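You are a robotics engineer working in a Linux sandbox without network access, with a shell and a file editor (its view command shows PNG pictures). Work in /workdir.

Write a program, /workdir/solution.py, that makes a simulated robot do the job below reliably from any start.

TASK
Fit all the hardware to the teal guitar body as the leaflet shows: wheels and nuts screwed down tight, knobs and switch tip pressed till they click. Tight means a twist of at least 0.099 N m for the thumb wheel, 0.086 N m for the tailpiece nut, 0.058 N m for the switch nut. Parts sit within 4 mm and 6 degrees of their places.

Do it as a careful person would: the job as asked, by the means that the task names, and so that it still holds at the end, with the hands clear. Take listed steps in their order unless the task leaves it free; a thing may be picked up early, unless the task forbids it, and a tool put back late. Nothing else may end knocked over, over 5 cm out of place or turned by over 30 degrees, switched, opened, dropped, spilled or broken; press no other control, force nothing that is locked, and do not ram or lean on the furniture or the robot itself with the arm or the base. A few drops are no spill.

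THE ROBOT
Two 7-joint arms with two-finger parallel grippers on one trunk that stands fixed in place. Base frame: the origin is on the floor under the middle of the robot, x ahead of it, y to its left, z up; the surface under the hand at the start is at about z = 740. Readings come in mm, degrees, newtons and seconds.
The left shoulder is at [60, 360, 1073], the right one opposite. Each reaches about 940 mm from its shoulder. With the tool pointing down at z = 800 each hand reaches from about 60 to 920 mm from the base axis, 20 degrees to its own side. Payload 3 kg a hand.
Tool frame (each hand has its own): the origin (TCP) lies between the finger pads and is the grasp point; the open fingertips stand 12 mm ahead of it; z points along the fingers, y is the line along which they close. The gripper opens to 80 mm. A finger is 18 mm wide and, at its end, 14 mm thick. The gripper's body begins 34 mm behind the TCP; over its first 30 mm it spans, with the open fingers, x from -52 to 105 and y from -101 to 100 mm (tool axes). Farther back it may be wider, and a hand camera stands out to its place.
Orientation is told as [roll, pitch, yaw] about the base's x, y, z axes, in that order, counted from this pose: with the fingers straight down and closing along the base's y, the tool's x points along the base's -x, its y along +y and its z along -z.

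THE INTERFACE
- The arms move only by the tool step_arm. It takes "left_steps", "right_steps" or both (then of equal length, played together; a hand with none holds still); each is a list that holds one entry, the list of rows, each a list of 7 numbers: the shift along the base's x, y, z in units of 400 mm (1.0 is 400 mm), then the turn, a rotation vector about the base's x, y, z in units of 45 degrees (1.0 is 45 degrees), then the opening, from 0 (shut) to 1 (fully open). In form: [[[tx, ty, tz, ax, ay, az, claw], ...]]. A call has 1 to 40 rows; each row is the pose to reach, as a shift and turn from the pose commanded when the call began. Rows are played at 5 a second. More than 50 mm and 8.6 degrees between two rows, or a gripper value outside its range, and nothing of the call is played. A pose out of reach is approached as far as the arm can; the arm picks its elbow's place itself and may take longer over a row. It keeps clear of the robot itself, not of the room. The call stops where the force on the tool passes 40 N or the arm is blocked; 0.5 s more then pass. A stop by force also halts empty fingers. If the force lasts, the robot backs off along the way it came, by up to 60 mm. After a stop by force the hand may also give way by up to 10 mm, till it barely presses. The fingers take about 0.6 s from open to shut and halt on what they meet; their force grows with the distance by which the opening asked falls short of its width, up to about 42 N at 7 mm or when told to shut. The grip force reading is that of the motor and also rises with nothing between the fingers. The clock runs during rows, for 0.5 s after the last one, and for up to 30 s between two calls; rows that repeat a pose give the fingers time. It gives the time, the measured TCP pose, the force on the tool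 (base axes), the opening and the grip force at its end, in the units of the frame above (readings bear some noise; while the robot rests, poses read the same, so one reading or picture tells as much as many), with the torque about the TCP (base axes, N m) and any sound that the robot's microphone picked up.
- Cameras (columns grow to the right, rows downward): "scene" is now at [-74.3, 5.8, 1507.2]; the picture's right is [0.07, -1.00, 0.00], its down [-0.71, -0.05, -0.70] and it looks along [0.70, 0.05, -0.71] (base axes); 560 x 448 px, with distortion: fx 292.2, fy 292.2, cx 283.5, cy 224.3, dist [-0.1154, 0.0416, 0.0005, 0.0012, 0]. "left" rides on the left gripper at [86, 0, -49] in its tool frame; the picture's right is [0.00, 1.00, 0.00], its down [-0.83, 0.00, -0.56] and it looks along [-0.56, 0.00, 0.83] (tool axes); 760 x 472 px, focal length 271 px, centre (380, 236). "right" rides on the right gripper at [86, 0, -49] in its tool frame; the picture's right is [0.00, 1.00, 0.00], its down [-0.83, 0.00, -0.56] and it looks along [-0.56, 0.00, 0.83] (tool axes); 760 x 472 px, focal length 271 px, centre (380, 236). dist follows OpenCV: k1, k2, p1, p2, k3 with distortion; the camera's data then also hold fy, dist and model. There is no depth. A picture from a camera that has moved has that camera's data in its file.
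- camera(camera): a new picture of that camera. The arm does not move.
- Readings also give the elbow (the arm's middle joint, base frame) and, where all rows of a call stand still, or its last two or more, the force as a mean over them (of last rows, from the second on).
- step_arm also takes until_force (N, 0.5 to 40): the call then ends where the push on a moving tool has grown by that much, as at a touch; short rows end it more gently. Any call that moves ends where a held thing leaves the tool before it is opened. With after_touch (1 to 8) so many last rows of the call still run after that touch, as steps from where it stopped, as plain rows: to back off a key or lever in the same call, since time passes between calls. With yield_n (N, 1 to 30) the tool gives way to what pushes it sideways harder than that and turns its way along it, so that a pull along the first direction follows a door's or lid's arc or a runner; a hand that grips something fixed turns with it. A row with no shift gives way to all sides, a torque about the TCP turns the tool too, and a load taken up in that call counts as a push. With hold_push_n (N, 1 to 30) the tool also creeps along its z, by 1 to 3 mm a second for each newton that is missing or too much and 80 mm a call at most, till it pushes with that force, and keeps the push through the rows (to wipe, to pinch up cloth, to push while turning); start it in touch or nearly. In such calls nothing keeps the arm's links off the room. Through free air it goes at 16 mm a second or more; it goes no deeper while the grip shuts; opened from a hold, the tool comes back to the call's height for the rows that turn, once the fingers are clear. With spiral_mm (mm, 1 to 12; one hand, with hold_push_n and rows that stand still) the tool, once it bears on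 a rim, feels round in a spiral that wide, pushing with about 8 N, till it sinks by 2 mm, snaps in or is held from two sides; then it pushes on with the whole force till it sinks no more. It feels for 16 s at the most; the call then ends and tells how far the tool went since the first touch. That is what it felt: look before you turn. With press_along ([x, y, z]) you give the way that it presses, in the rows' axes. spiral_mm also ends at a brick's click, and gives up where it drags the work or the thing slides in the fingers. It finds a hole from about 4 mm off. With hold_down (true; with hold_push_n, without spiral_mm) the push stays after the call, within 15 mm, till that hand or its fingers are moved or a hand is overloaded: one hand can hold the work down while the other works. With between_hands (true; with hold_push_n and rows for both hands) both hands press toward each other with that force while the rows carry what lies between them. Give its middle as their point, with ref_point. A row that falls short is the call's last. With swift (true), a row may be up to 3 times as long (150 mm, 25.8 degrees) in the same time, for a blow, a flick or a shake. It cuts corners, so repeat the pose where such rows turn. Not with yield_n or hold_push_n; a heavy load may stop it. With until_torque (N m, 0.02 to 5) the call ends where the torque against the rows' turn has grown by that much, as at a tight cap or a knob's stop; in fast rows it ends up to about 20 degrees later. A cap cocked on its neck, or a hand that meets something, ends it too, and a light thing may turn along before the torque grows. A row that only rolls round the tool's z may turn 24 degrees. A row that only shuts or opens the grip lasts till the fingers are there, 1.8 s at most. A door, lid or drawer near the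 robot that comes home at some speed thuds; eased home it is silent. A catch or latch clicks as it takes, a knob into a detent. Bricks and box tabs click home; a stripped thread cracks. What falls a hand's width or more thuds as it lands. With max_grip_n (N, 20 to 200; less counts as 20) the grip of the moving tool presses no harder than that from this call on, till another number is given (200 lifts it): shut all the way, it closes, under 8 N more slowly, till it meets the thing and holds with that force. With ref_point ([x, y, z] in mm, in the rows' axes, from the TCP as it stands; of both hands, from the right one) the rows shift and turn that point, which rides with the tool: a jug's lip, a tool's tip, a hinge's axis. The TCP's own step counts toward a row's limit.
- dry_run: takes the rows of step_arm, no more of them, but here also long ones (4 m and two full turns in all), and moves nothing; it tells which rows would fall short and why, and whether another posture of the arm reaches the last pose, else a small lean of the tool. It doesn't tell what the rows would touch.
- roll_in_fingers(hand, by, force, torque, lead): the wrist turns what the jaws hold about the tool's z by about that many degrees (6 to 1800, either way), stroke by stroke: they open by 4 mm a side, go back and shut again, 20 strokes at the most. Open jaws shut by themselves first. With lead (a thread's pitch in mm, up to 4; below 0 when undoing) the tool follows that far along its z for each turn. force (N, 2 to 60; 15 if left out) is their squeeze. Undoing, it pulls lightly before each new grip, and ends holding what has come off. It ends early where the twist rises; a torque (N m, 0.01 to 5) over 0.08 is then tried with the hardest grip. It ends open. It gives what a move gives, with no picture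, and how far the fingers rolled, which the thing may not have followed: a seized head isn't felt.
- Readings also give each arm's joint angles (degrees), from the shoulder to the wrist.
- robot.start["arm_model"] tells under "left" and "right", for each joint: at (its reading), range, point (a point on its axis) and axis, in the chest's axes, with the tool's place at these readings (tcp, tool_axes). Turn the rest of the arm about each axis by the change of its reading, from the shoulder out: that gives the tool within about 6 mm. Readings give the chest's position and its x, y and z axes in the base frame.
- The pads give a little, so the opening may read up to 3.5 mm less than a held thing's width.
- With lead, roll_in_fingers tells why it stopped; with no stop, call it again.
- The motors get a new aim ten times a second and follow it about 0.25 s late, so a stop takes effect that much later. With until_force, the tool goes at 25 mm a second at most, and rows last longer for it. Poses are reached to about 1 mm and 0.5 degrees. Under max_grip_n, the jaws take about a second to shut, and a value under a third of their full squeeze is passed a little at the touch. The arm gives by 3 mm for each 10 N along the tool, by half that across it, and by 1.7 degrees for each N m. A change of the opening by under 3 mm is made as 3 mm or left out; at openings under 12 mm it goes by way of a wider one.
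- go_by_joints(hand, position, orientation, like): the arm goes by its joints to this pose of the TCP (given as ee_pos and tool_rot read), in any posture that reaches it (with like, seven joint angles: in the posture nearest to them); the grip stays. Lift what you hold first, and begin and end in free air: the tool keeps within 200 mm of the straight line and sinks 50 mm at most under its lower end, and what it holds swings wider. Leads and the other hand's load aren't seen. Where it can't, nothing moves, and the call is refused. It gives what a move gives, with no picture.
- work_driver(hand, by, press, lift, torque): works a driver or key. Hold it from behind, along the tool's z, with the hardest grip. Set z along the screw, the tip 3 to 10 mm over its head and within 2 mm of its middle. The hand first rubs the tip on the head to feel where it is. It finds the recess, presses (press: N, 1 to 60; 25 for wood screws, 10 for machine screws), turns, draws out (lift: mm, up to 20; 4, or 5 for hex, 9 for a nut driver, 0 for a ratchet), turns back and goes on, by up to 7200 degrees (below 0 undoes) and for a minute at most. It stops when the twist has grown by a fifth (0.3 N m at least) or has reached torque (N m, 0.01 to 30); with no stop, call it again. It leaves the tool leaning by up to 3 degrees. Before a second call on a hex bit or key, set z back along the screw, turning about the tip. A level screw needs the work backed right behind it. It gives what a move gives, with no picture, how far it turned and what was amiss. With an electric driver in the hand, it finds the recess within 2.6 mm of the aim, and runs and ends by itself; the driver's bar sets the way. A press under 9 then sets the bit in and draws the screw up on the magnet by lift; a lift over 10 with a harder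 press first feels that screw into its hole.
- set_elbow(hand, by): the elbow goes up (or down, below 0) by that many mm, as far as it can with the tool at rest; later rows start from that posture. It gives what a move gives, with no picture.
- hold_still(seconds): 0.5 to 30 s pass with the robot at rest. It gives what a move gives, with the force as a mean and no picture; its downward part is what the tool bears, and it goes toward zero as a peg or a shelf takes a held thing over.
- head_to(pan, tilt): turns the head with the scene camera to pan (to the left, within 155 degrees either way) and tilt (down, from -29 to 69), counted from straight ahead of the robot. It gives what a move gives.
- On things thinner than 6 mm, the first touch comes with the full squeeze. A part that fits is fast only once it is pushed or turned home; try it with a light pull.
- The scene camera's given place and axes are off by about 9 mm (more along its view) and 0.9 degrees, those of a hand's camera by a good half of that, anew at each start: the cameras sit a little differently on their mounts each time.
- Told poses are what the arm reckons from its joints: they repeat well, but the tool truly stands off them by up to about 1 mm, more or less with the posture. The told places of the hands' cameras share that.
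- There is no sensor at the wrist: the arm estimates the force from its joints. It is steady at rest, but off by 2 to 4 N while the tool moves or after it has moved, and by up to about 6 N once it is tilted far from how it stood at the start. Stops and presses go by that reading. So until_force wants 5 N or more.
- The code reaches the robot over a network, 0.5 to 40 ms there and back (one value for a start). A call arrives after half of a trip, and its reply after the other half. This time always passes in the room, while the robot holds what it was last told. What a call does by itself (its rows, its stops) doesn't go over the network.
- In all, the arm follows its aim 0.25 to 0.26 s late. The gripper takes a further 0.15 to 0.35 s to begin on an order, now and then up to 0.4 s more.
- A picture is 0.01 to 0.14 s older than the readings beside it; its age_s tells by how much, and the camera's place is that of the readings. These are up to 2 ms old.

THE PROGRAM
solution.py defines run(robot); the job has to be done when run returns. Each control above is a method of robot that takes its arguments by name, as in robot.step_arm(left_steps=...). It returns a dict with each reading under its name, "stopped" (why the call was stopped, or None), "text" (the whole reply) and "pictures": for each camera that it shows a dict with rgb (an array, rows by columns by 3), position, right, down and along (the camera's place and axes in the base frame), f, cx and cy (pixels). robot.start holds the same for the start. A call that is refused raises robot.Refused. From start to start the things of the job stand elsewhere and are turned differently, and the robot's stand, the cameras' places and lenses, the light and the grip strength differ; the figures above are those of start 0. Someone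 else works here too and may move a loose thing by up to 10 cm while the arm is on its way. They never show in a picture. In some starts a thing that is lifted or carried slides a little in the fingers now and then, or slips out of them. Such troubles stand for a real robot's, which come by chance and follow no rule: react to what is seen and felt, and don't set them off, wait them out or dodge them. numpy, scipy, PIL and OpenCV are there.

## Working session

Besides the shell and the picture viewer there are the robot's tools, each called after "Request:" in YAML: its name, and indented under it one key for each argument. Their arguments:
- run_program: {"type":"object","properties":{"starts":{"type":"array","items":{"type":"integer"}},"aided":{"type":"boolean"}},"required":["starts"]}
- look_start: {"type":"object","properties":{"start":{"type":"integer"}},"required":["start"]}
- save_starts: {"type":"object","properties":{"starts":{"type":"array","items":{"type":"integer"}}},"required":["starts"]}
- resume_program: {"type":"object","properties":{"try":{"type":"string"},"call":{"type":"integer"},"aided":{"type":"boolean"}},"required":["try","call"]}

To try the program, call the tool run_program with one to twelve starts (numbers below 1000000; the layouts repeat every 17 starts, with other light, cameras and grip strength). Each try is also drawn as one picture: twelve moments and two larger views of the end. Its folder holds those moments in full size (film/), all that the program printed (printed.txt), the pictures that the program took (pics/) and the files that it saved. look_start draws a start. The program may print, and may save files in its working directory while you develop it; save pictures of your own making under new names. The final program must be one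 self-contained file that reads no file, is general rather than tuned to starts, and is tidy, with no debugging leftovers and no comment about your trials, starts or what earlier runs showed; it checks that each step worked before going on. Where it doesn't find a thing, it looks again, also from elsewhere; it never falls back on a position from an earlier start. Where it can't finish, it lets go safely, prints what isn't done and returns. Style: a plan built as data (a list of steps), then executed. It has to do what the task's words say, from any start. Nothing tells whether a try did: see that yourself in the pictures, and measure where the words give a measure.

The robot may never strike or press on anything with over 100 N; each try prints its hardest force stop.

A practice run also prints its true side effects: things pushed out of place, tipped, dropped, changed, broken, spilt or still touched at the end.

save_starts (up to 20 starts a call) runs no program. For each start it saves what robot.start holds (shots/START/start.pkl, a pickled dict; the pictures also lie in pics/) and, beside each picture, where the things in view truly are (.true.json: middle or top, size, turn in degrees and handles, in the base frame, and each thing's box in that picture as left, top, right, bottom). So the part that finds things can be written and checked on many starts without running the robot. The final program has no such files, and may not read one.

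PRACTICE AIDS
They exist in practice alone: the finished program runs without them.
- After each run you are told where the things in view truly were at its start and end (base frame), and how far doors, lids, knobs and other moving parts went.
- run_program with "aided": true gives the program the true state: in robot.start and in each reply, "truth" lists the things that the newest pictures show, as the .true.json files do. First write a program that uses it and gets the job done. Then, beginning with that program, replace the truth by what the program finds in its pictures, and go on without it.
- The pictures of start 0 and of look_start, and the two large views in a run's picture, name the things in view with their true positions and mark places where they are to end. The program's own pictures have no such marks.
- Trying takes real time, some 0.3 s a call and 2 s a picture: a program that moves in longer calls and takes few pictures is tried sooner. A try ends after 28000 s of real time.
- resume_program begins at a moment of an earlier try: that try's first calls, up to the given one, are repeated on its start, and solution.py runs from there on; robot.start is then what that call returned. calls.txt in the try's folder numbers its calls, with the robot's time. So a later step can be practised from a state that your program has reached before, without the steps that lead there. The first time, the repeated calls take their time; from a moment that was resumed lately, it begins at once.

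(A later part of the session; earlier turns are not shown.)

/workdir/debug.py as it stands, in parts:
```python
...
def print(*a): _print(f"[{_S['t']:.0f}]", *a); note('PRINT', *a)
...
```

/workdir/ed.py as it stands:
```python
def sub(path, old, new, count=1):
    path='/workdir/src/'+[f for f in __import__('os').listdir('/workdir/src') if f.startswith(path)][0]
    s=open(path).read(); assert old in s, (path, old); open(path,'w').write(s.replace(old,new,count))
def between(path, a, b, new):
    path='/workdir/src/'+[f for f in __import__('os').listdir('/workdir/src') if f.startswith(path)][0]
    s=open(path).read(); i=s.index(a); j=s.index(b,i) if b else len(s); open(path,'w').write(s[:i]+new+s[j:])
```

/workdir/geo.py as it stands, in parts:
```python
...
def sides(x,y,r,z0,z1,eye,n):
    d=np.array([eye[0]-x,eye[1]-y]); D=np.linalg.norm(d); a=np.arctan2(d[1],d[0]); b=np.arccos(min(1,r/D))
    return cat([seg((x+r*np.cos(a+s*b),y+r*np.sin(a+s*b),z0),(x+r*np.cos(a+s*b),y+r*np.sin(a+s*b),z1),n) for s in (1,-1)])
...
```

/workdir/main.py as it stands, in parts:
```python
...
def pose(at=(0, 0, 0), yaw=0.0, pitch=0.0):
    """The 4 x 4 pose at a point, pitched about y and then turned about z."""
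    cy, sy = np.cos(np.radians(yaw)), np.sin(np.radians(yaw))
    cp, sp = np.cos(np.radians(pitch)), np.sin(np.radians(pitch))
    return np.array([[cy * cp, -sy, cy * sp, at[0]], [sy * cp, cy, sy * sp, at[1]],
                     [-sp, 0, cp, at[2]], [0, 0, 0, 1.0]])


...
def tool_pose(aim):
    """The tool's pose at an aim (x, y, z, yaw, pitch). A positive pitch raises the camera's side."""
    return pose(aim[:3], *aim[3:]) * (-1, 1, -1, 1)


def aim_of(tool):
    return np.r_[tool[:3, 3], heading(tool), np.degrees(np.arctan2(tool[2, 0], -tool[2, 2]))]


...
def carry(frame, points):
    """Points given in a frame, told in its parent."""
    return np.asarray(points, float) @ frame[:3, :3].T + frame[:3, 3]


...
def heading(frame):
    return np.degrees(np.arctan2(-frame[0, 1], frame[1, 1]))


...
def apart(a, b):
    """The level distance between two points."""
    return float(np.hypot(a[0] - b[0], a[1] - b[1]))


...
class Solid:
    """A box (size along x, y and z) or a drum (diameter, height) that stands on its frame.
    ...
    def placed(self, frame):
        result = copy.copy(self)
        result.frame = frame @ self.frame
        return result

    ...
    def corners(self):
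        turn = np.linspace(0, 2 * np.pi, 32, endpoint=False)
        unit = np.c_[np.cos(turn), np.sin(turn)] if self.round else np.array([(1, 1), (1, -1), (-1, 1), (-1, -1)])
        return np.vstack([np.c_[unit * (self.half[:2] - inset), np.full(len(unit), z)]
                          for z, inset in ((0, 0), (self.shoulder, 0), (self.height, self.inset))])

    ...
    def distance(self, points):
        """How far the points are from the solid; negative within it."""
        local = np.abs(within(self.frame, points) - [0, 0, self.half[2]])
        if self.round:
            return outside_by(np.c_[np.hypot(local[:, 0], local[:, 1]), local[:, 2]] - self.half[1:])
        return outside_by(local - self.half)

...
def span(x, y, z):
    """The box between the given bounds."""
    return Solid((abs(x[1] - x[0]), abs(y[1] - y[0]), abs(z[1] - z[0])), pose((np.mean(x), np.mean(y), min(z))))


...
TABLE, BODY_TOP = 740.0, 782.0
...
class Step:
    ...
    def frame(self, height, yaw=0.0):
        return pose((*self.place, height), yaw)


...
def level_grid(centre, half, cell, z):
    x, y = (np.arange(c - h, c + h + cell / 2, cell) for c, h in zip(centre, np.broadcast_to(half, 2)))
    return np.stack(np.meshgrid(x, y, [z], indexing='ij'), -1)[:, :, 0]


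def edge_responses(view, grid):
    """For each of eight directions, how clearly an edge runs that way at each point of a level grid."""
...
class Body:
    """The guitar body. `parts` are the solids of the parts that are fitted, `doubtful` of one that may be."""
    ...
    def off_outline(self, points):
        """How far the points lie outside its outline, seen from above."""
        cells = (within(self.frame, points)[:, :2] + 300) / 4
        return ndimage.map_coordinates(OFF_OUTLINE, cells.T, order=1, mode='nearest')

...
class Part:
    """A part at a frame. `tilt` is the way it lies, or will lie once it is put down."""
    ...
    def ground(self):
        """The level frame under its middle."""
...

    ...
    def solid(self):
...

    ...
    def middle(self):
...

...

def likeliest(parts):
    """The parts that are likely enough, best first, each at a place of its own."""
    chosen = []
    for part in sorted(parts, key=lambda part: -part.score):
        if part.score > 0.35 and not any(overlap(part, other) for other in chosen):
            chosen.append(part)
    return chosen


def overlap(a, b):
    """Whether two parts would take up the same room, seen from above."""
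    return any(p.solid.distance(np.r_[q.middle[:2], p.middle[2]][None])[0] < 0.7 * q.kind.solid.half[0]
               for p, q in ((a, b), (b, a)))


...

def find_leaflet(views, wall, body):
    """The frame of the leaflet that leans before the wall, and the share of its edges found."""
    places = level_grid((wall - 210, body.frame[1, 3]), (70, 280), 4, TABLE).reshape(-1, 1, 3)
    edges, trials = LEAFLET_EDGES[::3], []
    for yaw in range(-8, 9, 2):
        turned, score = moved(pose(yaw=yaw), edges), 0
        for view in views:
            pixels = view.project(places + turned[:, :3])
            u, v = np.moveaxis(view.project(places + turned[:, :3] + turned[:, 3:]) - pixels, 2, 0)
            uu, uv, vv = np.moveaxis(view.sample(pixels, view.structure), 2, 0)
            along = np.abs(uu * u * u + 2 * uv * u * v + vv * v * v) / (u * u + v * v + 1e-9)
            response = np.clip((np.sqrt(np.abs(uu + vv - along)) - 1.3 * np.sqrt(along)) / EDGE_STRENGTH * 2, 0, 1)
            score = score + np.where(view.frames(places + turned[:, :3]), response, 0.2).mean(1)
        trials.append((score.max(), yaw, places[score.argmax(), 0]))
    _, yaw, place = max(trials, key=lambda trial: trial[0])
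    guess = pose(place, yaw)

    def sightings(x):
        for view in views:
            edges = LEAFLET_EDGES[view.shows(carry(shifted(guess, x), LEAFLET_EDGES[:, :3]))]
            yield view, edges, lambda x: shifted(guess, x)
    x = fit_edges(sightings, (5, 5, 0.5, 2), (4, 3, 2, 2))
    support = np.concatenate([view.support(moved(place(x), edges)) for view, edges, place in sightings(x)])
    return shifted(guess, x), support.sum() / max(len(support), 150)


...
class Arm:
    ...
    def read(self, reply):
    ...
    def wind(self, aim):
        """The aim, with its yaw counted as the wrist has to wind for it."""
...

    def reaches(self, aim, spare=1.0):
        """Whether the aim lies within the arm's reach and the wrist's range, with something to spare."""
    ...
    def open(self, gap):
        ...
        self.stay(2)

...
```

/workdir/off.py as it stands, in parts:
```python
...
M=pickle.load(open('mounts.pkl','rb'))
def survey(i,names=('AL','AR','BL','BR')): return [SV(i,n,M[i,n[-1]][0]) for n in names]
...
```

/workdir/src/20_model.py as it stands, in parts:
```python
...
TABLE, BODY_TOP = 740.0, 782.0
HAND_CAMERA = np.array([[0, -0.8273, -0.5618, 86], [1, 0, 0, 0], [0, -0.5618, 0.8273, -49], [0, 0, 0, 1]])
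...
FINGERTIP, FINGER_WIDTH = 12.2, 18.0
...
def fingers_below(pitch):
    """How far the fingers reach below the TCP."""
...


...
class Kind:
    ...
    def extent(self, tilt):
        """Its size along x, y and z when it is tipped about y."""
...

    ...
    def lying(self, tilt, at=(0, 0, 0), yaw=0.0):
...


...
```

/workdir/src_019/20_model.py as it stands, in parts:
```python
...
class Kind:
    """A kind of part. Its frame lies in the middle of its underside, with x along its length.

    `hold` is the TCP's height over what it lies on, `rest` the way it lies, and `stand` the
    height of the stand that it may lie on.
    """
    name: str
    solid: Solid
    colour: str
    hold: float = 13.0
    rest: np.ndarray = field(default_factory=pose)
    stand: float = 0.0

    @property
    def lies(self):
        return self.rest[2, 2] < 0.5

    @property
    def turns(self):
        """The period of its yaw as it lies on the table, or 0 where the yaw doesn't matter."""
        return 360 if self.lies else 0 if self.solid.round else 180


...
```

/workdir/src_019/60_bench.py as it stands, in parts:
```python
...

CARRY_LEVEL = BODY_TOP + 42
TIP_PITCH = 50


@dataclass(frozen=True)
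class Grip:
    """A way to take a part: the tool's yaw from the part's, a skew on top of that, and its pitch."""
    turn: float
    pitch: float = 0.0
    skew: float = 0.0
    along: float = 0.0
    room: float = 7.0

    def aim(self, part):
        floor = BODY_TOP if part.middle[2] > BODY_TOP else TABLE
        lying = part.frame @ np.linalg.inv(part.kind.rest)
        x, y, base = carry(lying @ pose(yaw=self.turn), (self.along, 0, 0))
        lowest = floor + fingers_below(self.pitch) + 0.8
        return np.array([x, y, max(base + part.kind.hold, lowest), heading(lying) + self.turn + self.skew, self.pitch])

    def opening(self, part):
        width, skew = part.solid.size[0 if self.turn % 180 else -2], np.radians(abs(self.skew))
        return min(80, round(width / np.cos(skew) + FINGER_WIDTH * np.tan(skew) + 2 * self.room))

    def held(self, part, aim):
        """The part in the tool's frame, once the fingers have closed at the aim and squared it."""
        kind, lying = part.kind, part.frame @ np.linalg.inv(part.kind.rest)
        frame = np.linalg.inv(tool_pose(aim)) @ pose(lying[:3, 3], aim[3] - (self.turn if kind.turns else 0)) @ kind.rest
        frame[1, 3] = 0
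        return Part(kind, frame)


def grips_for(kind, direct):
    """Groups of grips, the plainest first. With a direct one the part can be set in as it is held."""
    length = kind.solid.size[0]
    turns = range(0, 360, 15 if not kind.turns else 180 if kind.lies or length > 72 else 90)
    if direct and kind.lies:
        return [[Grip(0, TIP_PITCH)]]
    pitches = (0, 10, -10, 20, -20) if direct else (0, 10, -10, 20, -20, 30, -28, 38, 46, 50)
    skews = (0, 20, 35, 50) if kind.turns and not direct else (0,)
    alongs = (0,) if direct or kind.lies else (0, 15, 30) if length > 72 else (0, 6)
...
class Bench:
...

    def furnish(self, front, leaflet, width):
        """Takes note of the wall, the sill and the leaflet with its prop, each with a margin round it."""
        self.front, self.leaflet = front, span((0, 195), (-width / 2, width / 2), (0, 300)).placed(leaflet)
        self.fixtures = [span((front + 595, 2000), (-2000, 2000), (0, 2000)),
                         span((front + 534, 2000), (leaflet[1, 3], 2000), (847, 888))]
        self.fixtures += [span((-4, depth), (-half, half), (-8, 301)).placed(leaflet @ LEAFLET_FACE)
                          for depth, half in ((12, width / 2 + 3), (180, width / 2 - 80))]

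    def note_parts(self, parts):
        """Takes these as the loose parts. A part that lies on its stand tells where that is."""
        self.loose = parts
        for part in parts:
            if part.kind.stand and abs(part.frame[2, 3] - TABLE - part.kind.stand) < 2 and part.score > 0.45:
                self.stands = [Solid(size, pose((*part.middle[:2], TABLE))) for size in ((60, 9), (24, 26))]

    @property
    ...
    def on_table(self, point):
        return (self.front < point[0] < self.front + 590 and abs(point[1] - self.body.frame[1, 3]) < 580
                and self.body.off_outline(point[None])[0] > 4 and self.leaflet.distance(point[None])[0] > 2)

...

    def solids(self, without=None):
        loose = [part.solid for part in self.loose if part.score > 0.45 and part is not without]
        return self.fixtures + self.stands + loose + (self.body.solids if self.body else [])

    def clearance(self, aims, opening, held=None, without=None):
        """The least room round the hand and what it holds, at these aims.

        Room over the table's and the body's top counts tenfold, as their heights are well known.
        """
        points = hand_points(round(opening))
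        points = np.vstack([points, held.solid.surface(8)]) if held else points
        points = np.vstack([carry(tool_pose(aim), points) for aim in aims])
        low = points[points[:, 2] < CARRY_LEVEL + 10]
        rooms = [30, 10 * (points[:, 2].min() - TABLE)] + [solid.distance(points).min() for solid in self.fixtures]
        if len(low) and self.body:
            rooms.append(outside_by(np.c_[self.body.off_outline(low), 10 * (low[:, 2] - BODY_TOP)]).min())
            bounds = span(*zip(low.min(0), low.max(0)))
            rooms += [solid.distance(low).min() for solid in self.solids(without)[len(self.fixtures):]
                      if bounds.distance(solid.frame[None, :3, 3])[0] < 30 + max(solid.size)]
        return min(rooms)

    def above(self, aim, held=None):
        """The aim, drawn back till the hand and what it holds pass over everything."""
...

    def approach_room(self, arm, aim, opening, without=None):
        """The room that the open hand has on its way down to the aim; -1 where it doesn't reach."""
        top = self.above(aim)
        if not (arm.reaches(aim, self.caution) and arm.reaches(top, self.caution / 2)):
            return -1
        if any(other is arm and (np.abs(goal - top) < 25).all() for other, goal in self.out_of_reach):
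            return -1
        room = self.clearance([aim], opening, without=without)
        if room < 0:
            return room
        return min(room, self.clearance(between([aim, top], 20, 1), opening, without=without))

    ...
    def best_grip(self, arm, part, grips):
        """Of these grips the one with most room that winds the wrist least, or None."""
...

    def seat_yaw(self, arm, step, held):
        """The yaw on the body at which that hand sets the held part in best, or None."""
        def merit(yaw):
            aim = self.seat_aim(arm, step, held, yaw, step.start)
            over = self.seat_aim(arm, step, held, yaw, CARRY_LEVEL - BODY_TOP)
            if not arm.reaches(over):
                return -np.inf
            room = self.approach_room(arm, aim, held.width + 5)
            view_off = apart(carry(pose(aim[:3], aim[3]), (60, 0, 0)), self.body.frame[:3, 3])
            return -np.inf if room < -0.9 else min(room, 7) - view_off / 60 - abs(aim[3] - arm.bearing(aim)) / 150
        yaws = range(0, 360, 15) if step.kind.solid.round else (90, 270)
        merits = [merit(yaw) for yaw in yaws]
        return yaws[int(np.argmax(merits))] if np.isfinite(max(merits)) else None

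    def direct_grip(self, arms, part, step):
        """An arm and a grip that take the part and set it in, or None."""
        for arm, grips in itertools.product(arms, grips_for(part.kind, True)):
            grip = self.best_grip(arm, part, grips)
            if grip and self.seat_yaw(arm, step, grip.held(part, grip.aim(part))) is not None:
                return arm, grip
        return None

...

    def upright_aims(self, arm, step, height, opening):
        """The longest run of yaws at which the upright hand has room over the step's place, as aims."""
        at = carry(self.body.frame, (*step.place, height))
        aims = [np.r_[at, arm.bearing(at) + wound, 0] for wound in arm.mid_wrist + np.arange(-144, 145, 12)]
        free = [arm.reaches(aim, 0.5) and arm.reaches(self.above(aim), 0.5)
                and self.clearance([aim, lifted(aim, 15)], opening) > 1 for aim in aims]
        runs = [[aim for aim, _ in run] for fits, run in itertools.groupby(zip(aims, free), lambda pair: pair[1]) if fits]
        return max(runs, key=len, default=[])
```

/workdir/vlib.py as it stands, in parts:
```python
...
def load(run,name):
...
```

```bash
cd /workdir && cat debug.py off.py build.sh ed.py lg.sh par.sh t22.py t10.py
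```

```text
# ---- development only ----
import json as _json, time as _time
np.set_printoptions(precision=1, suppress=True, linewidth=250)
SUBSETS = {}
_PLAN = list(PLAN)
_S = {'t0': _time.time(), 't': 0.0, 'n': 0, 'log': None}
def note(*a):
    if _S['log'] is None: _S['log'] = open('log.txt', 'w')
    _S['log'].write(f"[{_S['t']:.0f} #{_S['n']} r{_time.time() - _S['t0']:.0f}] " + ' '.join(f'{x:.2f}' if isinstance(x, float) else str(x) for x in a) + '\n'); _S['log'].flush()
class _Robot:
    def __init__(s, r): s.r = r; s.start = r.start; s.Refused = r.Refused
    def __getattr__(s, name):
        def call(**kw):
            out = getattr(s.r, name)(**kw); _S['n'] += 1; _S['t'] = out.get('t', _S['t'])
            extra = [l for l in out['text'].split('\n') if l.startswith(('heard', 'stopped')) or 'short' in l or 'first touch' in l]
            if extra: note('   >', name, ' / '.join(extra)[:170])
            if out.get('truth'): _S['truth'] = out['truth']
            return out
        return call
_look = Arm.look
def _look2(self):
    import pickle
    v = _look(self); k = _S['k'] = _S.get('k', 0) + 1; job = _S['job']; b = job.bench.body
    cv2.imwrite(f'v{k:03d}.png', np.asarray(v.picture['rgb'])[..., ::-1])
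    pickle.dump(dict(pic={a: x for a, x in v.picture.items() if a != 'rgb'}, aim=self.aim, gap=self.gap, mount=self.mount, side=self.side, truth=_S.get('truth'),
                     held=self.held and (self.held.kind.name, self.held.frame), body=b and b.frame, done=[_PLAN.index(st) for st in PLAN if st not in job.to_do]), open(f'v{k:03d}.pkl', 'wb'))
    note('look', k, self.side, self.aim)
    return v
Arm.look = _look2
_init = Job.__init__
def _init2(self, robot): _init(self, robot); _S['job'] = self
Job.__init__ = _init2
_print = print
def print(*a): _print(f"[{_S['t']:.0f}]", *a); note('PRINT', *a)
_run = run
def run(robot):
    import os, re
    global TRIES
    t0 = _time.time(); note('cwd', os.getcwd())
    m = re.search(r'start(\d+)', os.getcwd())
    if m and int(m[1]) in SUBSETS: PLAN[:] = [PLAN[i] for i in SUBSETS[int(m[1])]]; TRIES = 2
    try: _run(_Robot(robot))
    except Exception:
        import traceback; print(traceback.format_exc()[-900:])
    note('real', _time.time() - t0)
RESUME = None
def _table(job): return [*KINDS, *_PLAN, job.robot, *job.arms]
def _save(job):
    import pickle
    class P(pickle.Pickler):
        def persistent_id(s, o): return next((i for i, t in enumerate(_table(job)) if t is o), None)
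    b = job.bench
    def flat(parts): return [(p.kind, p.frame, p.score) for p in parts]
    def solids(S): return [(s.size, s.frame) for s in S]
    with open(f"state{_S['n']:04d}.pkl", 'wb') as f:
        P(f).dump(dict(frame=b.body.frame, front=b.front, fixtures=solids(b.fixtures), leaflet=solids([b.leaflet]), stands=solids(b.stands), loose=flat(b.loose),
                       mounts=[a.mount for a in job.arms], to_do=job.to_do, arm=job.arm, done=list(b.body.parts)))
def _load(job):
    import pickle
    class U(pickle.Unpickler):
        def persistent_load(s, i): return _table(job)[i]
    d = U(open(RESUME, 'rb')).load(); b = job.bench
    b.body = Body(d['frame']); b.front = d['front']; b.fixtures = [Solid(*s) for s in d['fixtures']]; b.leaflet = Solid(*d['leaflet'][0]); b.stands = [Solid(*s) for s in d['stands']]
    b.loose = [Part(*p) for p in d['loose']]; job.to_do = d['to_do']; job.arm = d['arm']; PLAN[:] = d['to_do']
    for a, m in zip(job.arms, d['mounts']): a.mount = m
    for st in d['done']: b.body.parts[st] = st.kind.solid.placed(st.frame(st.seat))
_survey, _carry = Job.survey, Job.carry_out
Job.survey = lambda self: _load(self) if RESUME else _survey(self)
def _carry2(self, step): _save(self); _carry(self, step)
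Job.carry_out = _carry2
from main import *
import vlib,pickle,glob,os,time
np.set_printoptions(precision=2,suppress=True,linewidth=200)
def V(run,name,mount=np.zeros(6)):
    p=vlib.load(run,name)
    if 'dist' in p: v=View(p); v.truth=p['truth']; return v
    n='left' if np.linalg.norm(p['arm']['left_ee_pos']-p['position'])<np.linalg.norm(p['arm']['right_ee_pos']-p['position']) else 'right'
    v=View(p,p['arm'][n+'_ee_pos'],p['arm'][n+'_finger_gap'],mount); v.truth=p['truth']; v.hand=n; return v
def SV(i,name,mount=np.zeros(6)): return V(os.path.basename(glob.glob(f'runs/01[01]_start{i}')[0]),name,mount)
def overlay(v,edges,s=2,box=None,col=(255,0,0),im=None):
    if im is None: im=cv2.resize(v.picture['rgb'],None,fx=s,fy=s,interpolation=cv2.INTER_CUBIC)
    for a in v.project(edges[:,:3]): cv2.circle(im,tuple(np.round((a+0.5)*s-0.5).astype(int).tolist()),1 if s>2 else 0,col,-1)
    return im if box is None else im[box[1]*s:box[3]*s,box[0]*s:box[2]*s]
NAMES={'guitar bridge':BRIDGE,**{k.name:k for k in KINDS}}
M=pickle.load(open('mounts.pkl','rb'))
def survey(i,names=('AL','AR','BL','BR')): return [SV(i,n,M[i,n[-1]][0]) for n in names]
def true_parts(i):
    T={(t['name'],tuple(t['centre'])):t for t in SV(i,'S').truth}
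    for v in survey(i):
        for t in v.truth:
            if not any(k[0]==t['name'] and np.linalg.norm(np.subtract(k[1],t['centre']))<3 for k in T): T[t['name'],tuple(t['centre'])]=t
    return [NAMES[t['name']].lying(NAMES[t['name']].tilt,(*t['centre'][:2],740),t['yaw']) for t in T.values() if t['name'] in NAMES]
def rayof(v,u,w): return v.camera[:3,:3]@[(u-379.5)/v.picture['f'],(w-235.5)/v.picture['f'],1]
def hitz(v,u,w,z): d=rayof(v,u,w); return v.eye+d*(z-v.eye[2])/d[2]
def tri(obs):
    A=0;b=0
    for v,u,w in obs:
        d=rayof(v,u,w); d/=np.linalg.norm(d); P=np.eye(3)-np.outer(d,d); A=A+P; b=b+P@v.eye
    return np.linalg.solve(A,b)
KN={k.name:k for k in KINDS}
def W(run,k,mount=None):
    d=pickle.load(open(f'runs/{run}/v{k:03d}.pkl','rb')); p=d['pic']; p['rgb']=cv2.imread(f'runs/{run}/v{k:03d}.png')[...,::-1].copy()
    v=View(p,d['aim'][:3],d['gap'],d['mount'] if mount is None else mount); v.d=d; v.truth=d['truth']
    v.held=d['held'] and Part(KN[d['held'][0]],d['held'][1]@pose(yaw=90 if run<'020' and not KN[d['held'][0]].solid.round else 0)); v.body=Body(d['body'])
    for st in (PLAN[:d['done']] if isinstance(d['done'],int) else [PLAN[i] for i in d['done']]): v.body.parts[st]=st.kind.solid.placed(st.frame(st.seat))
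    return v

def looks(run,pat):
    import re
    k=None
    for l in open(f'runs/{run}/log.txt'):
        m=re.search(r'\] look (\d+)',l)
        if m: k=int(m[1])
        m=re.search(pat,l)
        if m: yield k,m
def runs(pat): return [d[5:] for d in sorted(glob.glob('runs/'+pat))]
def crop(v,c,h=32,s=3,E=None,label=None):
    u,w=v.project(np.asarray(c,float)).astype(int); u=int(np.clip(u,h,760-h)); w=int(np.clip(w,h,472-h))
    im=overlay(v,np.zeros((0,6)) if E is None else E,s,(u-h,w-h,u+h,w+h),(0,255,255)).copy()
    if label is not None: cv2.putText(im,str(label),(3,14),0,0.45,(255,0,0),1)
    return im
#!/bin/bash
cd /workdir; cat src/*.py > main.py; cat main.py debug.py > solution.py
def sub(path, old, new, count=1):
    path='/workdir/src/'+[f for f in __import__('os').listdir('/workdir/src') if f.startswith(path)][0]
    s=open(path).read(); assert old in s, (path, old); open(path,'w').write(s.replace(old,new,count))
def between(path, a, b, new):
    path='/workdir/src/'+[f for f in __import__('os').listdir('/workdir/src') if f.startswith(path)][0]
    s=open(path).read(); i=s.index(a); j=s.index(b,i) if b else len(s); open(path,'w').write(s[:i]+new+s[j:])
#!/bin/bash
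# lg.sh run t0 t1 [width]
awk -v a=$2 -v b=$3 '{t=substr($1,2)+0} t>=a&&t<=b' runs/$1/log.txt | grep -v "\] stock" | sed 's/ r[0-9]*\]/]/; s/; the commanded pose.*//; s/  */ /g' | cut -c1-${4:-170}
export OMP_NUM_THREADS=1 OPENBLAS_NUM_THREADS=1; (python $1 0 1 2 3 4 5 6 7 > /tmp/a.txt 2>&1 & python $1 8 9 10 11 12 13 15 16 > /tmp/b.txt 2>&1; wait); cat /tmp/a.txt /tmp/b.txt
from off import *
import sys
# false positives / true scores on surveys
for i in map(int,sys.argv[1:]):
    t0=time.time(); B=Bench(); B.body=Body(M[i,'R'][1]); fr,L,_=pickle.load(open(f'v/room{i}.pkl','rb')); B.furnish(fr,L,420); P=true_parts(i); y=B.body.frame[1,3]
    models=[k.lying(k.tilt) for k in KINDS]; F=[]
    for s,names in ((1,('AL','BL')),(-1,('AR','BR'))): F+=find_parts(survey(i,names),models,(fr+295,y+s*290),(295,290),TABLE,B.on_table,B.screens)
    F=likeliest(F); msg=[]
    for p in P:
        m=[f for f in F if apart(f.middle,p.middle)<5]
        if not m: msg.append(f'MISS {p.kind.name} {p.middle[:2]}')
        elif m[0].kind is not p.kind: msg.append(f'WRONG {p.kind.name}->{m[0].kind.name} {m[0].score:.2f}')
        elif m[0].score<0.65: msg.append(f'low {p.kind.name} {m[0].score:.2f}')
        F=[f for f in F if not any(f is a for a in m)]
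    print(i,round(time.time()-t0),*msg,'|',*[f'{f.kind.name}{f.middle[:2].round().astype(int)}{f.score:.2f}' for f in F if f.score>0.45 and not (f.kind in (SWITCH_NUT,SWITCH_TIP) and f.score>0.65)],flush=True)
# offline planning test on the 16 layouts
from off import *
import main,sys
main.note=lambda *a:None
class Fake:
    Refused=ValueError
    def __init__(s,i): s.start=vlib.start(i)
    def dry_run(s,**k): return {'text':''}
ROOM=pickle.load(open('room.pkl','rb')) if os.path.exists('room.pkl') else {}
def bench_of(i):
    B=Bench(); B.body=Body(M[i,'R'][1]); Vs=survey(i)
    f=f'v/room{i}.pkl'
    if not os.path.exists(f):
        fr=find_table_front(Vs[:2],B.body); L,sh=find_leaflet(Vs[:2]+survey(i,('C0R','C0L')),fr+600,B.body); print('leaf',sh)
        B.furnish(fr,L,420)
        P=likeliest(list(find_parts(survey(i,('AR','BR')),[SWITCH_NUT,SWITCH_TIP],(fr+295,B.body.frame[1,3]-290),(295,290),TABLE,B.on_table,B.screens)))
        pickle.dump((fr,L,[(p.kind.name,p.frame,p.score) for p in P]),open(f,'wb'))
    fr,L,P=pickle.load(open(f,'rb')); B.furnish(fr,L,420)
    T=[p for p in true_parts(i) if p.kind not in (SWITCH_NUT,SWITCH_TIP)]
    for p in T:
        if p.kind is SWITCH_RING: p.frame[2,3]+=18
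    for k in (SWITCH_NUT,SWITCH_TIP):
        c=[Part(k,f,1.0) for n,f,s in P if n==k.name and not any(overlap(Part(k,f),t) for t in T)]
        T+=c[:1]
    B.note_parts(T); return B
if __name__=='__main__':
  for i in map(int,sys.argv[1:]):
    t0=time.time(); B=bench_of(i); R=Fake(i); arms=[Arm(R,'left'),Arm(R,'right')]; out=[]
    for st in PLAN:
        c=[p for p in B.loose if p.kind is st.kind]
        if not c: out.append('none:'+st.kind.name); continue
        p=c[0]; A=sorted(arms,key=lambda a:apart(a.shoulder,p.middle)); t1=time.time()
        d=B.direct_grip(A,p,st); w=(*d,None) if d else B.fetch(A,p,st)
        if w is None: out.append(f'FAIL {st.kind.name} {p.middle[:2]}')
        else:
            a,g,pd=w
            if pd is not None or (g.pitch and not st.kind.lies) or a is not A[0] or g.room<7: out.append(f'{st.kind.name}{p.middle[:2].round()} {a.side[0]} t{g.turn} p{g.pitch} s{g.skew} a{g.along} r{g.room} {None if pd is None else pd.round()} {time.time()-t1:.0f}s')
            a.aim=a.rest.copy(); a.held=None
            try:
                top=B.above(a.wind(g.aim(p))); B.route(a,top,g.opening(p)); a.held=g.held(p,g.aim(p)); a.aim=B.above(lifted(a.wind(g.aim(p)),12),a.held)
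                if pd is None: y=B.seat_yaw(a,st,a.held); B.route(a,B.seat_aim(a,st,a.held,y,42),20)
                else: B.route(a,B.above(lifted(pd,12),a.held),20)
            except Trouble as e: out.append(f'ROUTE {st.kind.name}')
        if st.finish=='screw':
            n=[len(B.upright_aims(a,st,st.seat+13.7,st.kind.solid.size[0]+8)) for a in arms]
            if max(n)<25: out.append(f'turn {st.kind.name} {n}')
        B.loose.remove(p); B.body.parts[st]=st.kind.solid.placed(st.frame(st.seat))
    print(i,round(time.time()-t0),' | '.join(out),flush=True)
```

```bash
cd /workdir && grep -h "left the fingers" runs/01[6-9]*/log.txt | cut -c1-120; cat > t23.py <<'E'
from off import *
import sys
for i in map(int,sys.argv[1:]):
    body=Body(M[i,'R'][1]); fr,L,_=pickle.load(open(f'v/room{i}.pkl','rb')); y=body.frame[1,3]; out=[]
    for s,names in ((1,('AL','BL')),(-1,('AR','BR'))):
        Vs=survey(i,names)
        grid=level_grid((fr+260,y+s*560),(240,260),1.5,TABLE)
        r=np.max([edge_responses(v,grid)[0] for v in Vs],axis=0).mean(0)[::s]; ys=grid[0,::s,1]
        pk=[j for j in range(1,len(r)-1) if r[j]>0.4 and r[j]==r[max(0,j-4):j+5].max()]
        out.append(' '.join(f'{ys[j]-y:.0f}:{r[j]:.2f}' for j in pk[:6]))
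    print(i,round(y),'L',out[0],'| R',out[1],flush=True)
E
./par.sh t23.py
```

```text
[157 #83] PRINT tailpiece: the tailpiece has left the fingers; looking again
[939 #537 r3641] PRINT gold pickup: the gold pickup has left the fingers; looking again
[1620 #1053 r6784] PRINT black knob: the black knob has left the fingers; looking again
[328 #184 r1047] PRINT thumb wheel: the thumb wheel has left the fingers; looking again
[695 #399 r2605] PRINT tailpiece nut: the tailpiece nut has left the fingers; looking again
0 77 L 604:0.53 674:0.55 724:0.55 792:0.55 | R -483:1.00 -484:1.00 -486:1.00 -487:1.00 -489:1.00 -490:1.00
1 79 L 606:0.55 672:0.55 723:0.51 790:0.56 | R -486:1.00 -487:1.00 -488:1.00 -490:1.00 -506:1.00 -508:1.00
2 -10 L 597:0.60 658:0.55 717:0.50 780:0.57 | R -313:0.40 -496:1.00 -498:1.00 -499:1.00 -500:1.00 -517:1.00
3 -15 L 600:0.59 662:0.66 718:0.52 789:0.56 | R -492:1.00 -493:1.00 -495:1.00 -496:1.00 -512:1.00 -514:1.00
4 10 L 574:0.61 636:0.47 693:0.54 759:0.54 | R -518:1.00 -520:1.00 -522:1.00 -523:1.00 -538:1.00 -540:1.00
5 -58 L 588:0.55 660:0.56 710:0.53 785:0.56 | R -498:1.00 -499:1.00 -501:1.00 -502:1.00 -518:1.00 -520:1.00
6 -58 L 594:0.59 658:0.54 712:0.51 776:0.58 | R -499:1.00 -500:1.00 -502:1.00 -504:1.00 -505:1.00 -522:1.00
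7 -13 L 598:0.58 660:0.57 716:0.52 782:0.58 | R -494:1.00 -496:1.00 -497:1.00 -499:1.00 -517:1.00 -518:1.00
8 -22 L 555:0.59 620:0.52 676:0.55 742:0.55 | R -535:1.00 -536:1.00 -538:1.00 -540:1.00 -556:1.00 -558:1.00
9 12 L 572:0.59 636:0.56 690:0.55 758:0.55 | R -520:1.00 -522:1.00 -523:1.00 -524:1.00 -541:1.00 -542:1.00
10 -12 L 597:0.57 660:0.54 714:0.51 782:0.56 | R -494:1.00 -496:1.00 -498:1.00 -499:1.00 -516:1.00 -517:1.00
11 87 L 597:0.57 663:0.53 716:0.51 780:0.56 | R -493:1.00 -494:1.00 -496:1.00 -497:1.00 -516:1.00 -517:1.00
12 2 L 584:0.58 650:0.56 699:0.54 768:0.57 | R -510:1.00 -511:1.00 -512:1.00 -514:1.00 -530:1.00 -532:1.00
13 -64 L 600:0.56 664:0.61 714:0.53 782:0.53 | R -493:1.00 -494:1.00 -496:1.00 -498:1.00 -514:1.00 -516:1.00
15 -60 L 596:0.54 657:0.52 714:0.51 777:0.56 | R -498:1.00 -499:1.00 -500:1.00 -502:1.00 -518:1.00 -520:1.00
16 -84 L 617:0.57 684:0.54 737:0.55 807:0.58 | R -474:1.00 -475:1.00 -477:1.00 -478:1.00 -495:1.00 -496:1.00
```

```bash
cd /workdir && cat > /tmp/e.py <<'E'
from ed import *
sub('47','''def find_leaflet(''','''def find_table_side(views, front, middle, sign):
    """The y at which the table ends on that side of the middle, or at which it leaves the arms' reach."""
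    grid = level_grid((front + 260, middle + sign * 480), (240, 100), 1.5, TABLE)[:, ::sign]
    along_x = np.max([edge_responses(view, grid)[0] for view in views], axis=0).mean(0)
    return grid[0, np.append(np.flatnonzero(along_x > 0.85), -1)[0], 1]


def find_leaflet(''')
between('45','def likeliest(parts):','def overlap','''def likeliest(parts, wanted):
    """The parts that are likely enough, best first, each at a place of its own.

    A part beyond the wanted kinds has to be the likelier.
    """
    chosen = []
    for part in sorted(parts, key=lambda part: -part.score):
        surplus = [other.kind for other in chosen].count(part.kind) >= wanted.count(part.kind)
        if part.score > (0.6 if surplus else 0.35) and not any(overlap(part, other) for other in chosen):
            chosen.append(part)
    return chosen


''')
between('60','CARRY_LEVEL = ','    def furnish','''CARRY_LEVEL = BODY_TOP + 42
STEEPEST, FLATTEST = 50, -30


@dataclass(frozen=True)
class Grip:
    """A way to take a part: the tool's yaw from the part's, a skew on top of that, and its pitch.

    The TCP lies `along` from the part's middle, and the open fingers leave `room` on each side.
    A part that is put down from this grip is tilted less by `righting`.
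    """
    turn: float
    pitch: float = 0.0
    skew: float = 0.0
    along: float = 0.0
    room: float = 7.0
    righting: int = 0

    def aim(self, part):
        x, y, base = carry(part.ground @ pose(yaw=self.turn), (self.along, 0, 0))
        hold = 0.6 * part.kind.extent(part.tilt)[2] if part.tilt == 90 or self.righting else part.kind.hold
        lowest = (BODY_TOP if base > BODY_TOP - 5 else TABLE) + fingers_below(self.pitch) + 0.8
        return np.array([x, y, max(base + hold, lowest), heading(part.ground) + self.turn + self.skew, self.pitch])

    def opening(self, part):
        width, skew = part.kind.extent(part.tilt)[0 if self.turn % 180 else 1], np.radians(abs(self.skew))
        return min(80, round(width / np.cos(skew) + FINGER_WIDTH * np.tan(skew) + 2 * self.room))

    def held(self, part, aim):
        """The part in the tool's frame, once the fingers have closed at the aim and squared it."""
        squared = part.kind.lying(part.tilt, part.ground[:3, 3], aim[3] - self.turn % (part.turns or 1))
        frame = np.linalg.inv(tool_pose(aim)) @ squared.frame
        frame[1, 3] = 0
        return Part(part.kind, frame, part.tilt - self.righting)


def grips_of(part, pitches, skews=(0,), alongs=(0,)):
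    """Groups of grips with these pitches, skews and offsets at which the fingers span the part, the plainest first."""
    if part.kind.solid.size[-2] > 72:
        turns = (90, 270)
    else:
        turns = range(0, 360, {0: 15, 180: 90, 360: 180}[part.turns])
    ways = sorted(itertools.product(pitches, skews, alongs), key=lambda way: np.abs(way).sum())
    return [[Grip(turn, pitch, *way, room) for turn in turns
             for way in set(itertools.product((skew, -skew), (along, -along)))]
            for (pitch, skew, along), room in itertools.product(ways, (7, 4))]


def useful_grips(part):
    """Groups of grips with which the part can be set in or, where it has fallen over, be righted."""
    if part.tilt == 0:
        return grips_of(part, (0, 10, -10, 20, -20))
    if part.tilt == part.kind.tilt:
        return [[Grip(0, STEEPEST)]]
    turns = range(0, 360, part.turns or 15)
    return [[Grip(turn, STEEPEST, along=5, room=room, righting=90) for turn in turns] for room in (7, 4)]


def moving_grips(part):
    """Groups of grips with which the part can be moved to another spot."""
    alongs = (0,) if part.tilt == 90 else (0, 15, 30) if part.kind.solid.size[-2] > 72 else (0, 6)
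    return grips_of(part, (0, 10, -10, 20, -20, 30, -28, 38, 46, 50), (0, 20, 35, 50) if part.turns else (0,), alongs)


class Bench:
    """The body, the loose parts and the fixed things, and ways for a hand among them."""

    def __init__(self):
        self.body, self.front, self.sides, self.leaflet = None, None, None, None
        self.loose, self.fixtures, self.stands = [], [], []
        self.caution, self.out_of_reach = 1.0, []

''')
sub('60','''    def furnish(self, front, leaflet, width):
        """Takes note of the wall, the sill and the leaflet with its prop, each with a margin round it."""
        self.front, self.leaflet = front, span((0, 195), (-width / 2, width / 2), (0, 300)).placed(leaflet)
''','''    def furnish(self, front, sides, leaflet, width):
        """Takes note of the table, and of the wall, the sill and the leaflet with its prop, with margins."""
        self.front, self.sides = front, sides
        self.leaflet = span((0, 195), (-width / 2, width / 2), (0, 300)).placed(leaflet)
''')
sub('60','''            if part.kind.stand and abs(part.frame[2, 3] - TABLE - part.kind.stand) < 2 and part.score > 0.45:
                self.stands = [Solid(size, pose((*part.middle[:2], TABLE))) for size in ((60, 9), (24, 26))]
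''','''            if part.kind.stand and abs(part.ground[2, 3] - TABLE - part.kind.stand) < 2 and part.score > 0.45:
                self.stands = [Solid(size, pose((*part.middle[:2], TABLE))) for size in ((60, 9), (24, 26))]

    def as_known(self, part):
        """The part as it was put down, where its two ends look alike."""
        exchanged = any(known.kind is part.kind and apart(known.middle, part.middle) < 15
                        and known.frame[:3, 2] @ part.frame[:3, 2] < -0.5 for known in self.loose)
        return part.reversed if exchanged and not part.kind.spots else part
''')
sub('60','''self.front + 590 and abs(point[1] - self.body.frame[1, 3]) < 580
''','''self.front + 590 and self.sides[0] < point[1] < self.sides[1]
''')
sub('60','''    def seat_yaw(self, arm, step, held):
        """The yaw on the body at which that hand sets the held part in best, or None."""
''','''    def seat_yaw(self, arm, step, held, least):
        """The yaw on the body at which that hand sets the held part in best, with at least that room; or None."""
''')
sub('60','''            if not arm.reaches(over):
                return -np.inf
            room = self.approach_room(arm, aim, held.width + 5)
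''','''            room = self.approach_room(arm, aim, held.width + 5) if arm.reaches(over) else -np.inf
''')
sub('60','room < -0.9 else','room < least else')
sub('60','''        """The room that the open hand has on its way down to the aim; -1 where it doesn't reach."""
        top = self.above(aim)
        if not (arm.reaches(aim, self.caution) and arm.reaches(top, self.caution / 2)):
            return -1
        if any(other is arm and (np.abs(goal - top) < 25).all() for other, goal in self.out_of_reach):
            return -1
        room = self.clearance([aim], opening, without=without)
        if room < 0:
            return room
''','''        """The room that the open hand has on its way down to the aim; none at all where it doesn't reach."""
        top = self.above(aim)
        if not (arm.reaches(aim, self.caution) and arm.reaches(top, self.caution / 2)) or any(
                other is arm and (np.abs(goal - top) < 25).all() for other, goal in self.out_of_reach):
            return -np.inf
        room = self.clearance([aim], opening, without=without)
        if room < -3:
            return room
''')
sub('60','else (90, 270)\n        merits','else (0, 180)\n        merits')
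between('60','    def direct_grip(','    def upright_aims','''    def useful_grip(self, arms, part, step):
        """An arm and a grip that take the part and set it in or right it; or None."""
        for arm, grips in itertools.product(arms, useful_grips(part)):
            grip = self.best_grip(arm, part, grips)
            if grip and (grip.righting or self.seat_yaw(arm, step, grip.held(part, grip.aim(part)), 0) is not None):
                return arm, grip
        return None

    def put_downs(self, arm, held, near):
        """Aims at which the hand can put the held part on bare table, nearest first, and the part as it would lie."""
        _, _, _, turn, pitch = aim_of(np.linalg.inv(held.ground))
        pitch = max(pitch, FLATTEST)
        in_hand = replace(held, frame=tool_pose((0, 0, 0, turn, pitch)) @ held.frame)
        bottom = carry(in_hand.frame, held.kind.solid.corners())[:, 2].min()
        offset = np.r_[-in_hand.middle[:2], max(0.3 - bottom, fingers_below(pitch) + 0.8)]
        spots = level_grid((self.front + 210, np.mean(self.sides)), (130, np.ptp(self.sides) / 2 - 90), 28, TABLE + 4)
        spots = spots.reshape(-1, 3)
        room = np.min([self.body.off_outline(spots)] + [solid.distance(spots) for solid in (self.leaflet, *self.solids)],
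                      axis=0) - max(held.kind.solid.size) / 2
        costs = np.linalg.norm(spots[:, :2] - near[:2], axis=1) - 6 * np.minimum(room, 45)
        for spot in spots[[i for i in np.argsort(costs) if room[i] > 12]]:
            for yaw in sorted(range(-180, 180, 30), key=abs):
                part = held.kind.lying(held.tilt, (*spot[:2], TABLE), yaw)
                aim = arm.wind(np.r_[carry(part.ground, offset), yaw + turn, pitch])
                if arm.reaches(aim, 2) and self.approach_room(arm, aim, min(80, held.width + 20)) > 5:
                    yield aim, part

    def way_to_take(self, arms, part, step):
        """An arm and a grip for the part, and an aim to put it down at if it can't be set in at once; or None."""
        useful = self.useful_grip(arms, part, step)
        if useful and not useful[1].righting:
            return (*useful, None)
        daring, others = copy.copy(self), copy.copy(self)
        daring.caution, others.loose = 0.25, [other for other in self.loose if other is not part]
        ways = ((arm, bench.best_grip(arm, part, grips))
                for bench, arm, grips in itertools.product((self, daring), arms, moving_grips(part)))
        near = (part.middle + 2 * carry(self.body.frame, (*step.place, 0))) / 3
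        for arm, grip in itertools.chain([useful] if useful else [], ways):
            put_downs = others.put_downs(arm, grip.held(part, grip.aim(part)), near) if grip else ()
            for aim, staged in itertools.islice(put_downs, 0, 600, 1 if part.turns or grip is None or grip.righting else 5):
                if others.useful_grip(arms, staged, step):
                    return arm, grip, aim
        return None

    def viewpoint(self, arms, point, eye):
        """An arm and an aim that have the point in sight from near the eye; or None."""
        ways = [(arm, arm.wind(self.above(np.r_[carry(pose(point, yaw), (shift, 0, 0)), yaw, pitch])))
                for arm in arms for yaw in range(0, 360, 20) for pitch, shift in ((0, 0), (25, 0), (50, 0), (50, 45))]
        ways.sort(key=lambda way: np.linalg.norm(carry(tool_pose(way[1]), HAND_CAMERA[:3, 3]) - eye) + 25 * arms.index(way[0]))
        return next((way for way in ways if self.approach_room(*way, 80) > 8), None)

''')
sub('60','''    def solids(self, without=None):
        loose = [part.solid for part in self.loose if part.score > 0.45 and part is not without]
''','''    @property
    def solids(self):
        loose = [part.solid for part in self.loose if part.score > 0.45]
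''')
import re
p='/workdir/src/60_bench.py'; s=open(p).read()
s=s.replace(', without=without','').replace(', without=None','').replace('self.solids(without)','self.solids')
open(p,'w').write(s)
E
PYTHONPATH=. python3 /tmp/e.py; grep -n "without" src/*.py; grep -n "rest = \|def rest\|lies" src_019/20_model.py
```

```text
src/50_arm.py:94:        """Moves through the aims, and tells whether it did so without a stop."""
41:# The body's frame lies on its top face, in the middle of the bridge cavity, with x toward the neck.
68:# The leaflet's frame lies on the table under the middle of its lower edge. It leans back by 30 degrees.
85:    """A kind of part. Its frame lies in the middle of its underside, with x along its length.
87:    `hold` is the TCP's height over what it lies on, `rest` the way it lies, and `stand` the
98:    def lies(self):
103:        """The period of its yaw as it lies on the table, or 0 where the yaw doesn't matter."""
104:        return 360 if self.lies else 0 if self.solid.round else 180
```

```bash
cd /workdir && grep -l "left the fingers" runs/01[6-9]*/log.txt; for r in $(grep -l "nut has left" runs/01[6-9]*/log.txt); do grep -A60 "nut has left" $r | grep -v "look \|stock\|track" | cut -c1-170 | head -30; done; for r in $(grep -l "knob has left" runs/01[6-9]*/log.txt); do grep -A60 "knob has left" $r | grep -v "look \|stock\|track" | cut -c1-170 | head -24; done
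```

```text
runs/016_start4/log.txt
runs/019_start10/log.txt
runs/019_start13/log.txt
runs/019_start5/log.txt
[695 #399 r2605] PRINT tailpiece nut: the tailpiece nut has left the fingers; looking again
[698 #403 r2614] body anew [462.1 -58.8 782.3] -88.31 0.92
[704 #407 r2637] in place tailpiece nut 0.26 [ 0.3  0.1 15.2]
[707 #411 r2645] in place tailpiece nut 0.16 [ 0.   0.2 14.8]
[710 #415 r2657] in place tailpiece nut 0.12 [-0.2  0.  21.7]
[718 #423 r2683] way tailpiece nut [ 449.7 -305.8  745.3] right Grip(turn=15, pitch=0, skew=0, along=0, room=7) None
[726 #428 r2704] inspect tailpiece nut [ 450.  -305.6  745.3] [ 0.3  0.1 -0. ] [('thumb wheel', 0.0), ('tailpiece nut', 0.75), ('switch nut', 0.0), ('cream knob', 0.0), (
[730 #430 r2715] took tailpiece nut [-0.2 -0.3  0.3 -0.   0.2] 20.70
[736 #435 r2736] hold 0.86 [-0.  -0.1 -0.1] [ 0.  2. -0.] 20.70
[739 #438 r2755]    > step_arm stopped in row 3 (right hand): the force on the tool changed by as much as was asked; the commanded pose now lies on the row's line, as far
[739 #438 r2755] lowered False 22.65 [-0.   0.1  0.5 -0.1  0.2] -0.20
[745 #439 r2814]    > step_arm the right tool went since the first touch: [0.0, -0.1, -0.1] / stopped in row 10 (right hand): it sank and bears again, or is held from two
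[745 #439 r2814] spiral 22.45 [-0.  -0.   0.3  0.1  0.3] -0.20
[749 #445 r2832] in place tailpiece nut 0.63 [ 0.2 -0.  22.3]
[766 #451 r2908] stroke 20 288.00 -0.06
[777 #456 r2980] stroke 20 288.00 0.09
[780 #457 r3004]    > step_arm stopped in row 9 (right hand): the force on the tool passed its limit at 40 N (the readings are from after the stop); the commanded pose is
[782 #458 r3045]    > step_arm stopped in row 11 (right hand): the force on the tool passed its limit at 40 N (the readings are from after the stop); the commanded pose i
[782 #458 r3045] PRINT tailpiece nut: the right hand was stopped on its way; looking again
[789 #463 r3072] body anew [479.9 -23.2 782.5] -67.85 0.90
[796 #467 r3090] in place tailpiece nut 0.68 [-0.1  0.3 20.7]
[800 #471 r3103] in place tailpiece nut 0.68 [ 0.  -0.2 21.1]
[817 #477 r3177] stroke 20 288.00 -0.01
[827 #482 r3225] stroke 20 288.00 0.01
[837 #487 r3278] stroke 20 288.00 0.05
[839 #488 r3285]    > step_arm stopped in row 8 (right hand): the force on the tool passed its limit at 40 N (the readings are from after the stop); the commanded pose is
[849 #492 r3336] stroke 20 288.00 -0.04
[860 #497 r3385] stroke 20 288.00 0.02
[870 #502 r3446] stroke 20 288.00 -0.22
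[881 #507 r3496] stroke 20 288.00 -0.03
[1620 #1053 r6784] PRINT black knob: the black knob has left the fingers; looking again
[1629 #1059 r6804] body anew [581.3  24.4 782.1] -68.37 0.88
[1632 #1063 r6814] in place black knob 0.14 [ 0.  -0.1  2.9]
[1637 #1067 r6826] in place black knob 0.06 [0.  0.1 2.6]
[1642 #1071 r6839] in place black knob 0.16 [ 0.3 -0.2  3.1]
[1652 #1081 r6863] way black knob [ 613.7 -262.   748. ] right Grip(turn=15, pitch=0, skew=0, along=0, room=7) None
[1658 #1086 r6873] inspect black knob [ 613.2 -261.4  747.9] [-0.5  0.6 -0. ] [('thumb wheel', 0.0), ('tailpiece nut', 0.17), ('switch nut', 0.0), ('cream knob', 0.0), ('
[1662 #1088 r6882] took black knob [ 0.9  0.3 -0.6 -0.  -0.1] 24.10
[1668 #1093 r6901] hold 0.58 [-1.6 -0.2  0.9] [ 0.  -4.7  0. ] 24.10
[1672 #1096 r6917]    > step_arm stopped in row 5 (right hand): the force on the tool changed by as much as was asked; the commanded pose now lies on the row's line, as f
[1672 #1096 r6917] lowered False 13.88 [0.5 0.6 9.4 0.  0. ] 0.30
[1689 #1097 r7125]    > step_arm the right tool went since the first touch: [-0.3, 0.8, -2.6]
[1689 #1097 r7125] spiral 10.88 [0.1 1.5 6.4 1.3 0. ] 8.70
[1692 #1103 r7145] hold 0.44 [-2.8  0.   0.2] [ 0.  -5.9  0. ] 23.70
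[1697 #1106 r7171]    > step_arm stopped in row 7 (right hand): the force on the tool changed by as much as was asked; the commanded pose now lies on the row's line, as f
[1697 #1106 r7171] lowered False 10.76 [ 0.4 -0.2  6.3  0.1  0.1] 1.10
[1700 #1111 r7187] hold 0.54 [ 1.6 -0.1 -1.7] [-0.  -8.2 -0. ] 23.70
[1704 #1114 r7211]    > step_arm stopped in row 6 (right hand): the force on the tool changed by as much as was asked; the commanded pose now lies on the row's line, as f
[1704 #1114 r7211] lowered False 12.27 [ 0.3  0.   7.8 -0.3 -0.1] 1.00
[1721 #1115 r7421]    > step_arm the right tool went since the first touch: [1.9, 0.3, -1.2]
[1721 #1115 r7421] spiral 11.06 [ 2.5  0.3  6.6 -0.1  0.4] 8.10
[1722 #1116 r7429] PRINT black knob: the black knob does not go in; looking again
[1746 #1136 r7509] body anew [581.3  24.3 782.2] -68.35 0.88
[1751 #1140 r7521] in place black knob 0.10 [ 0.  -0.1  3.1]
```

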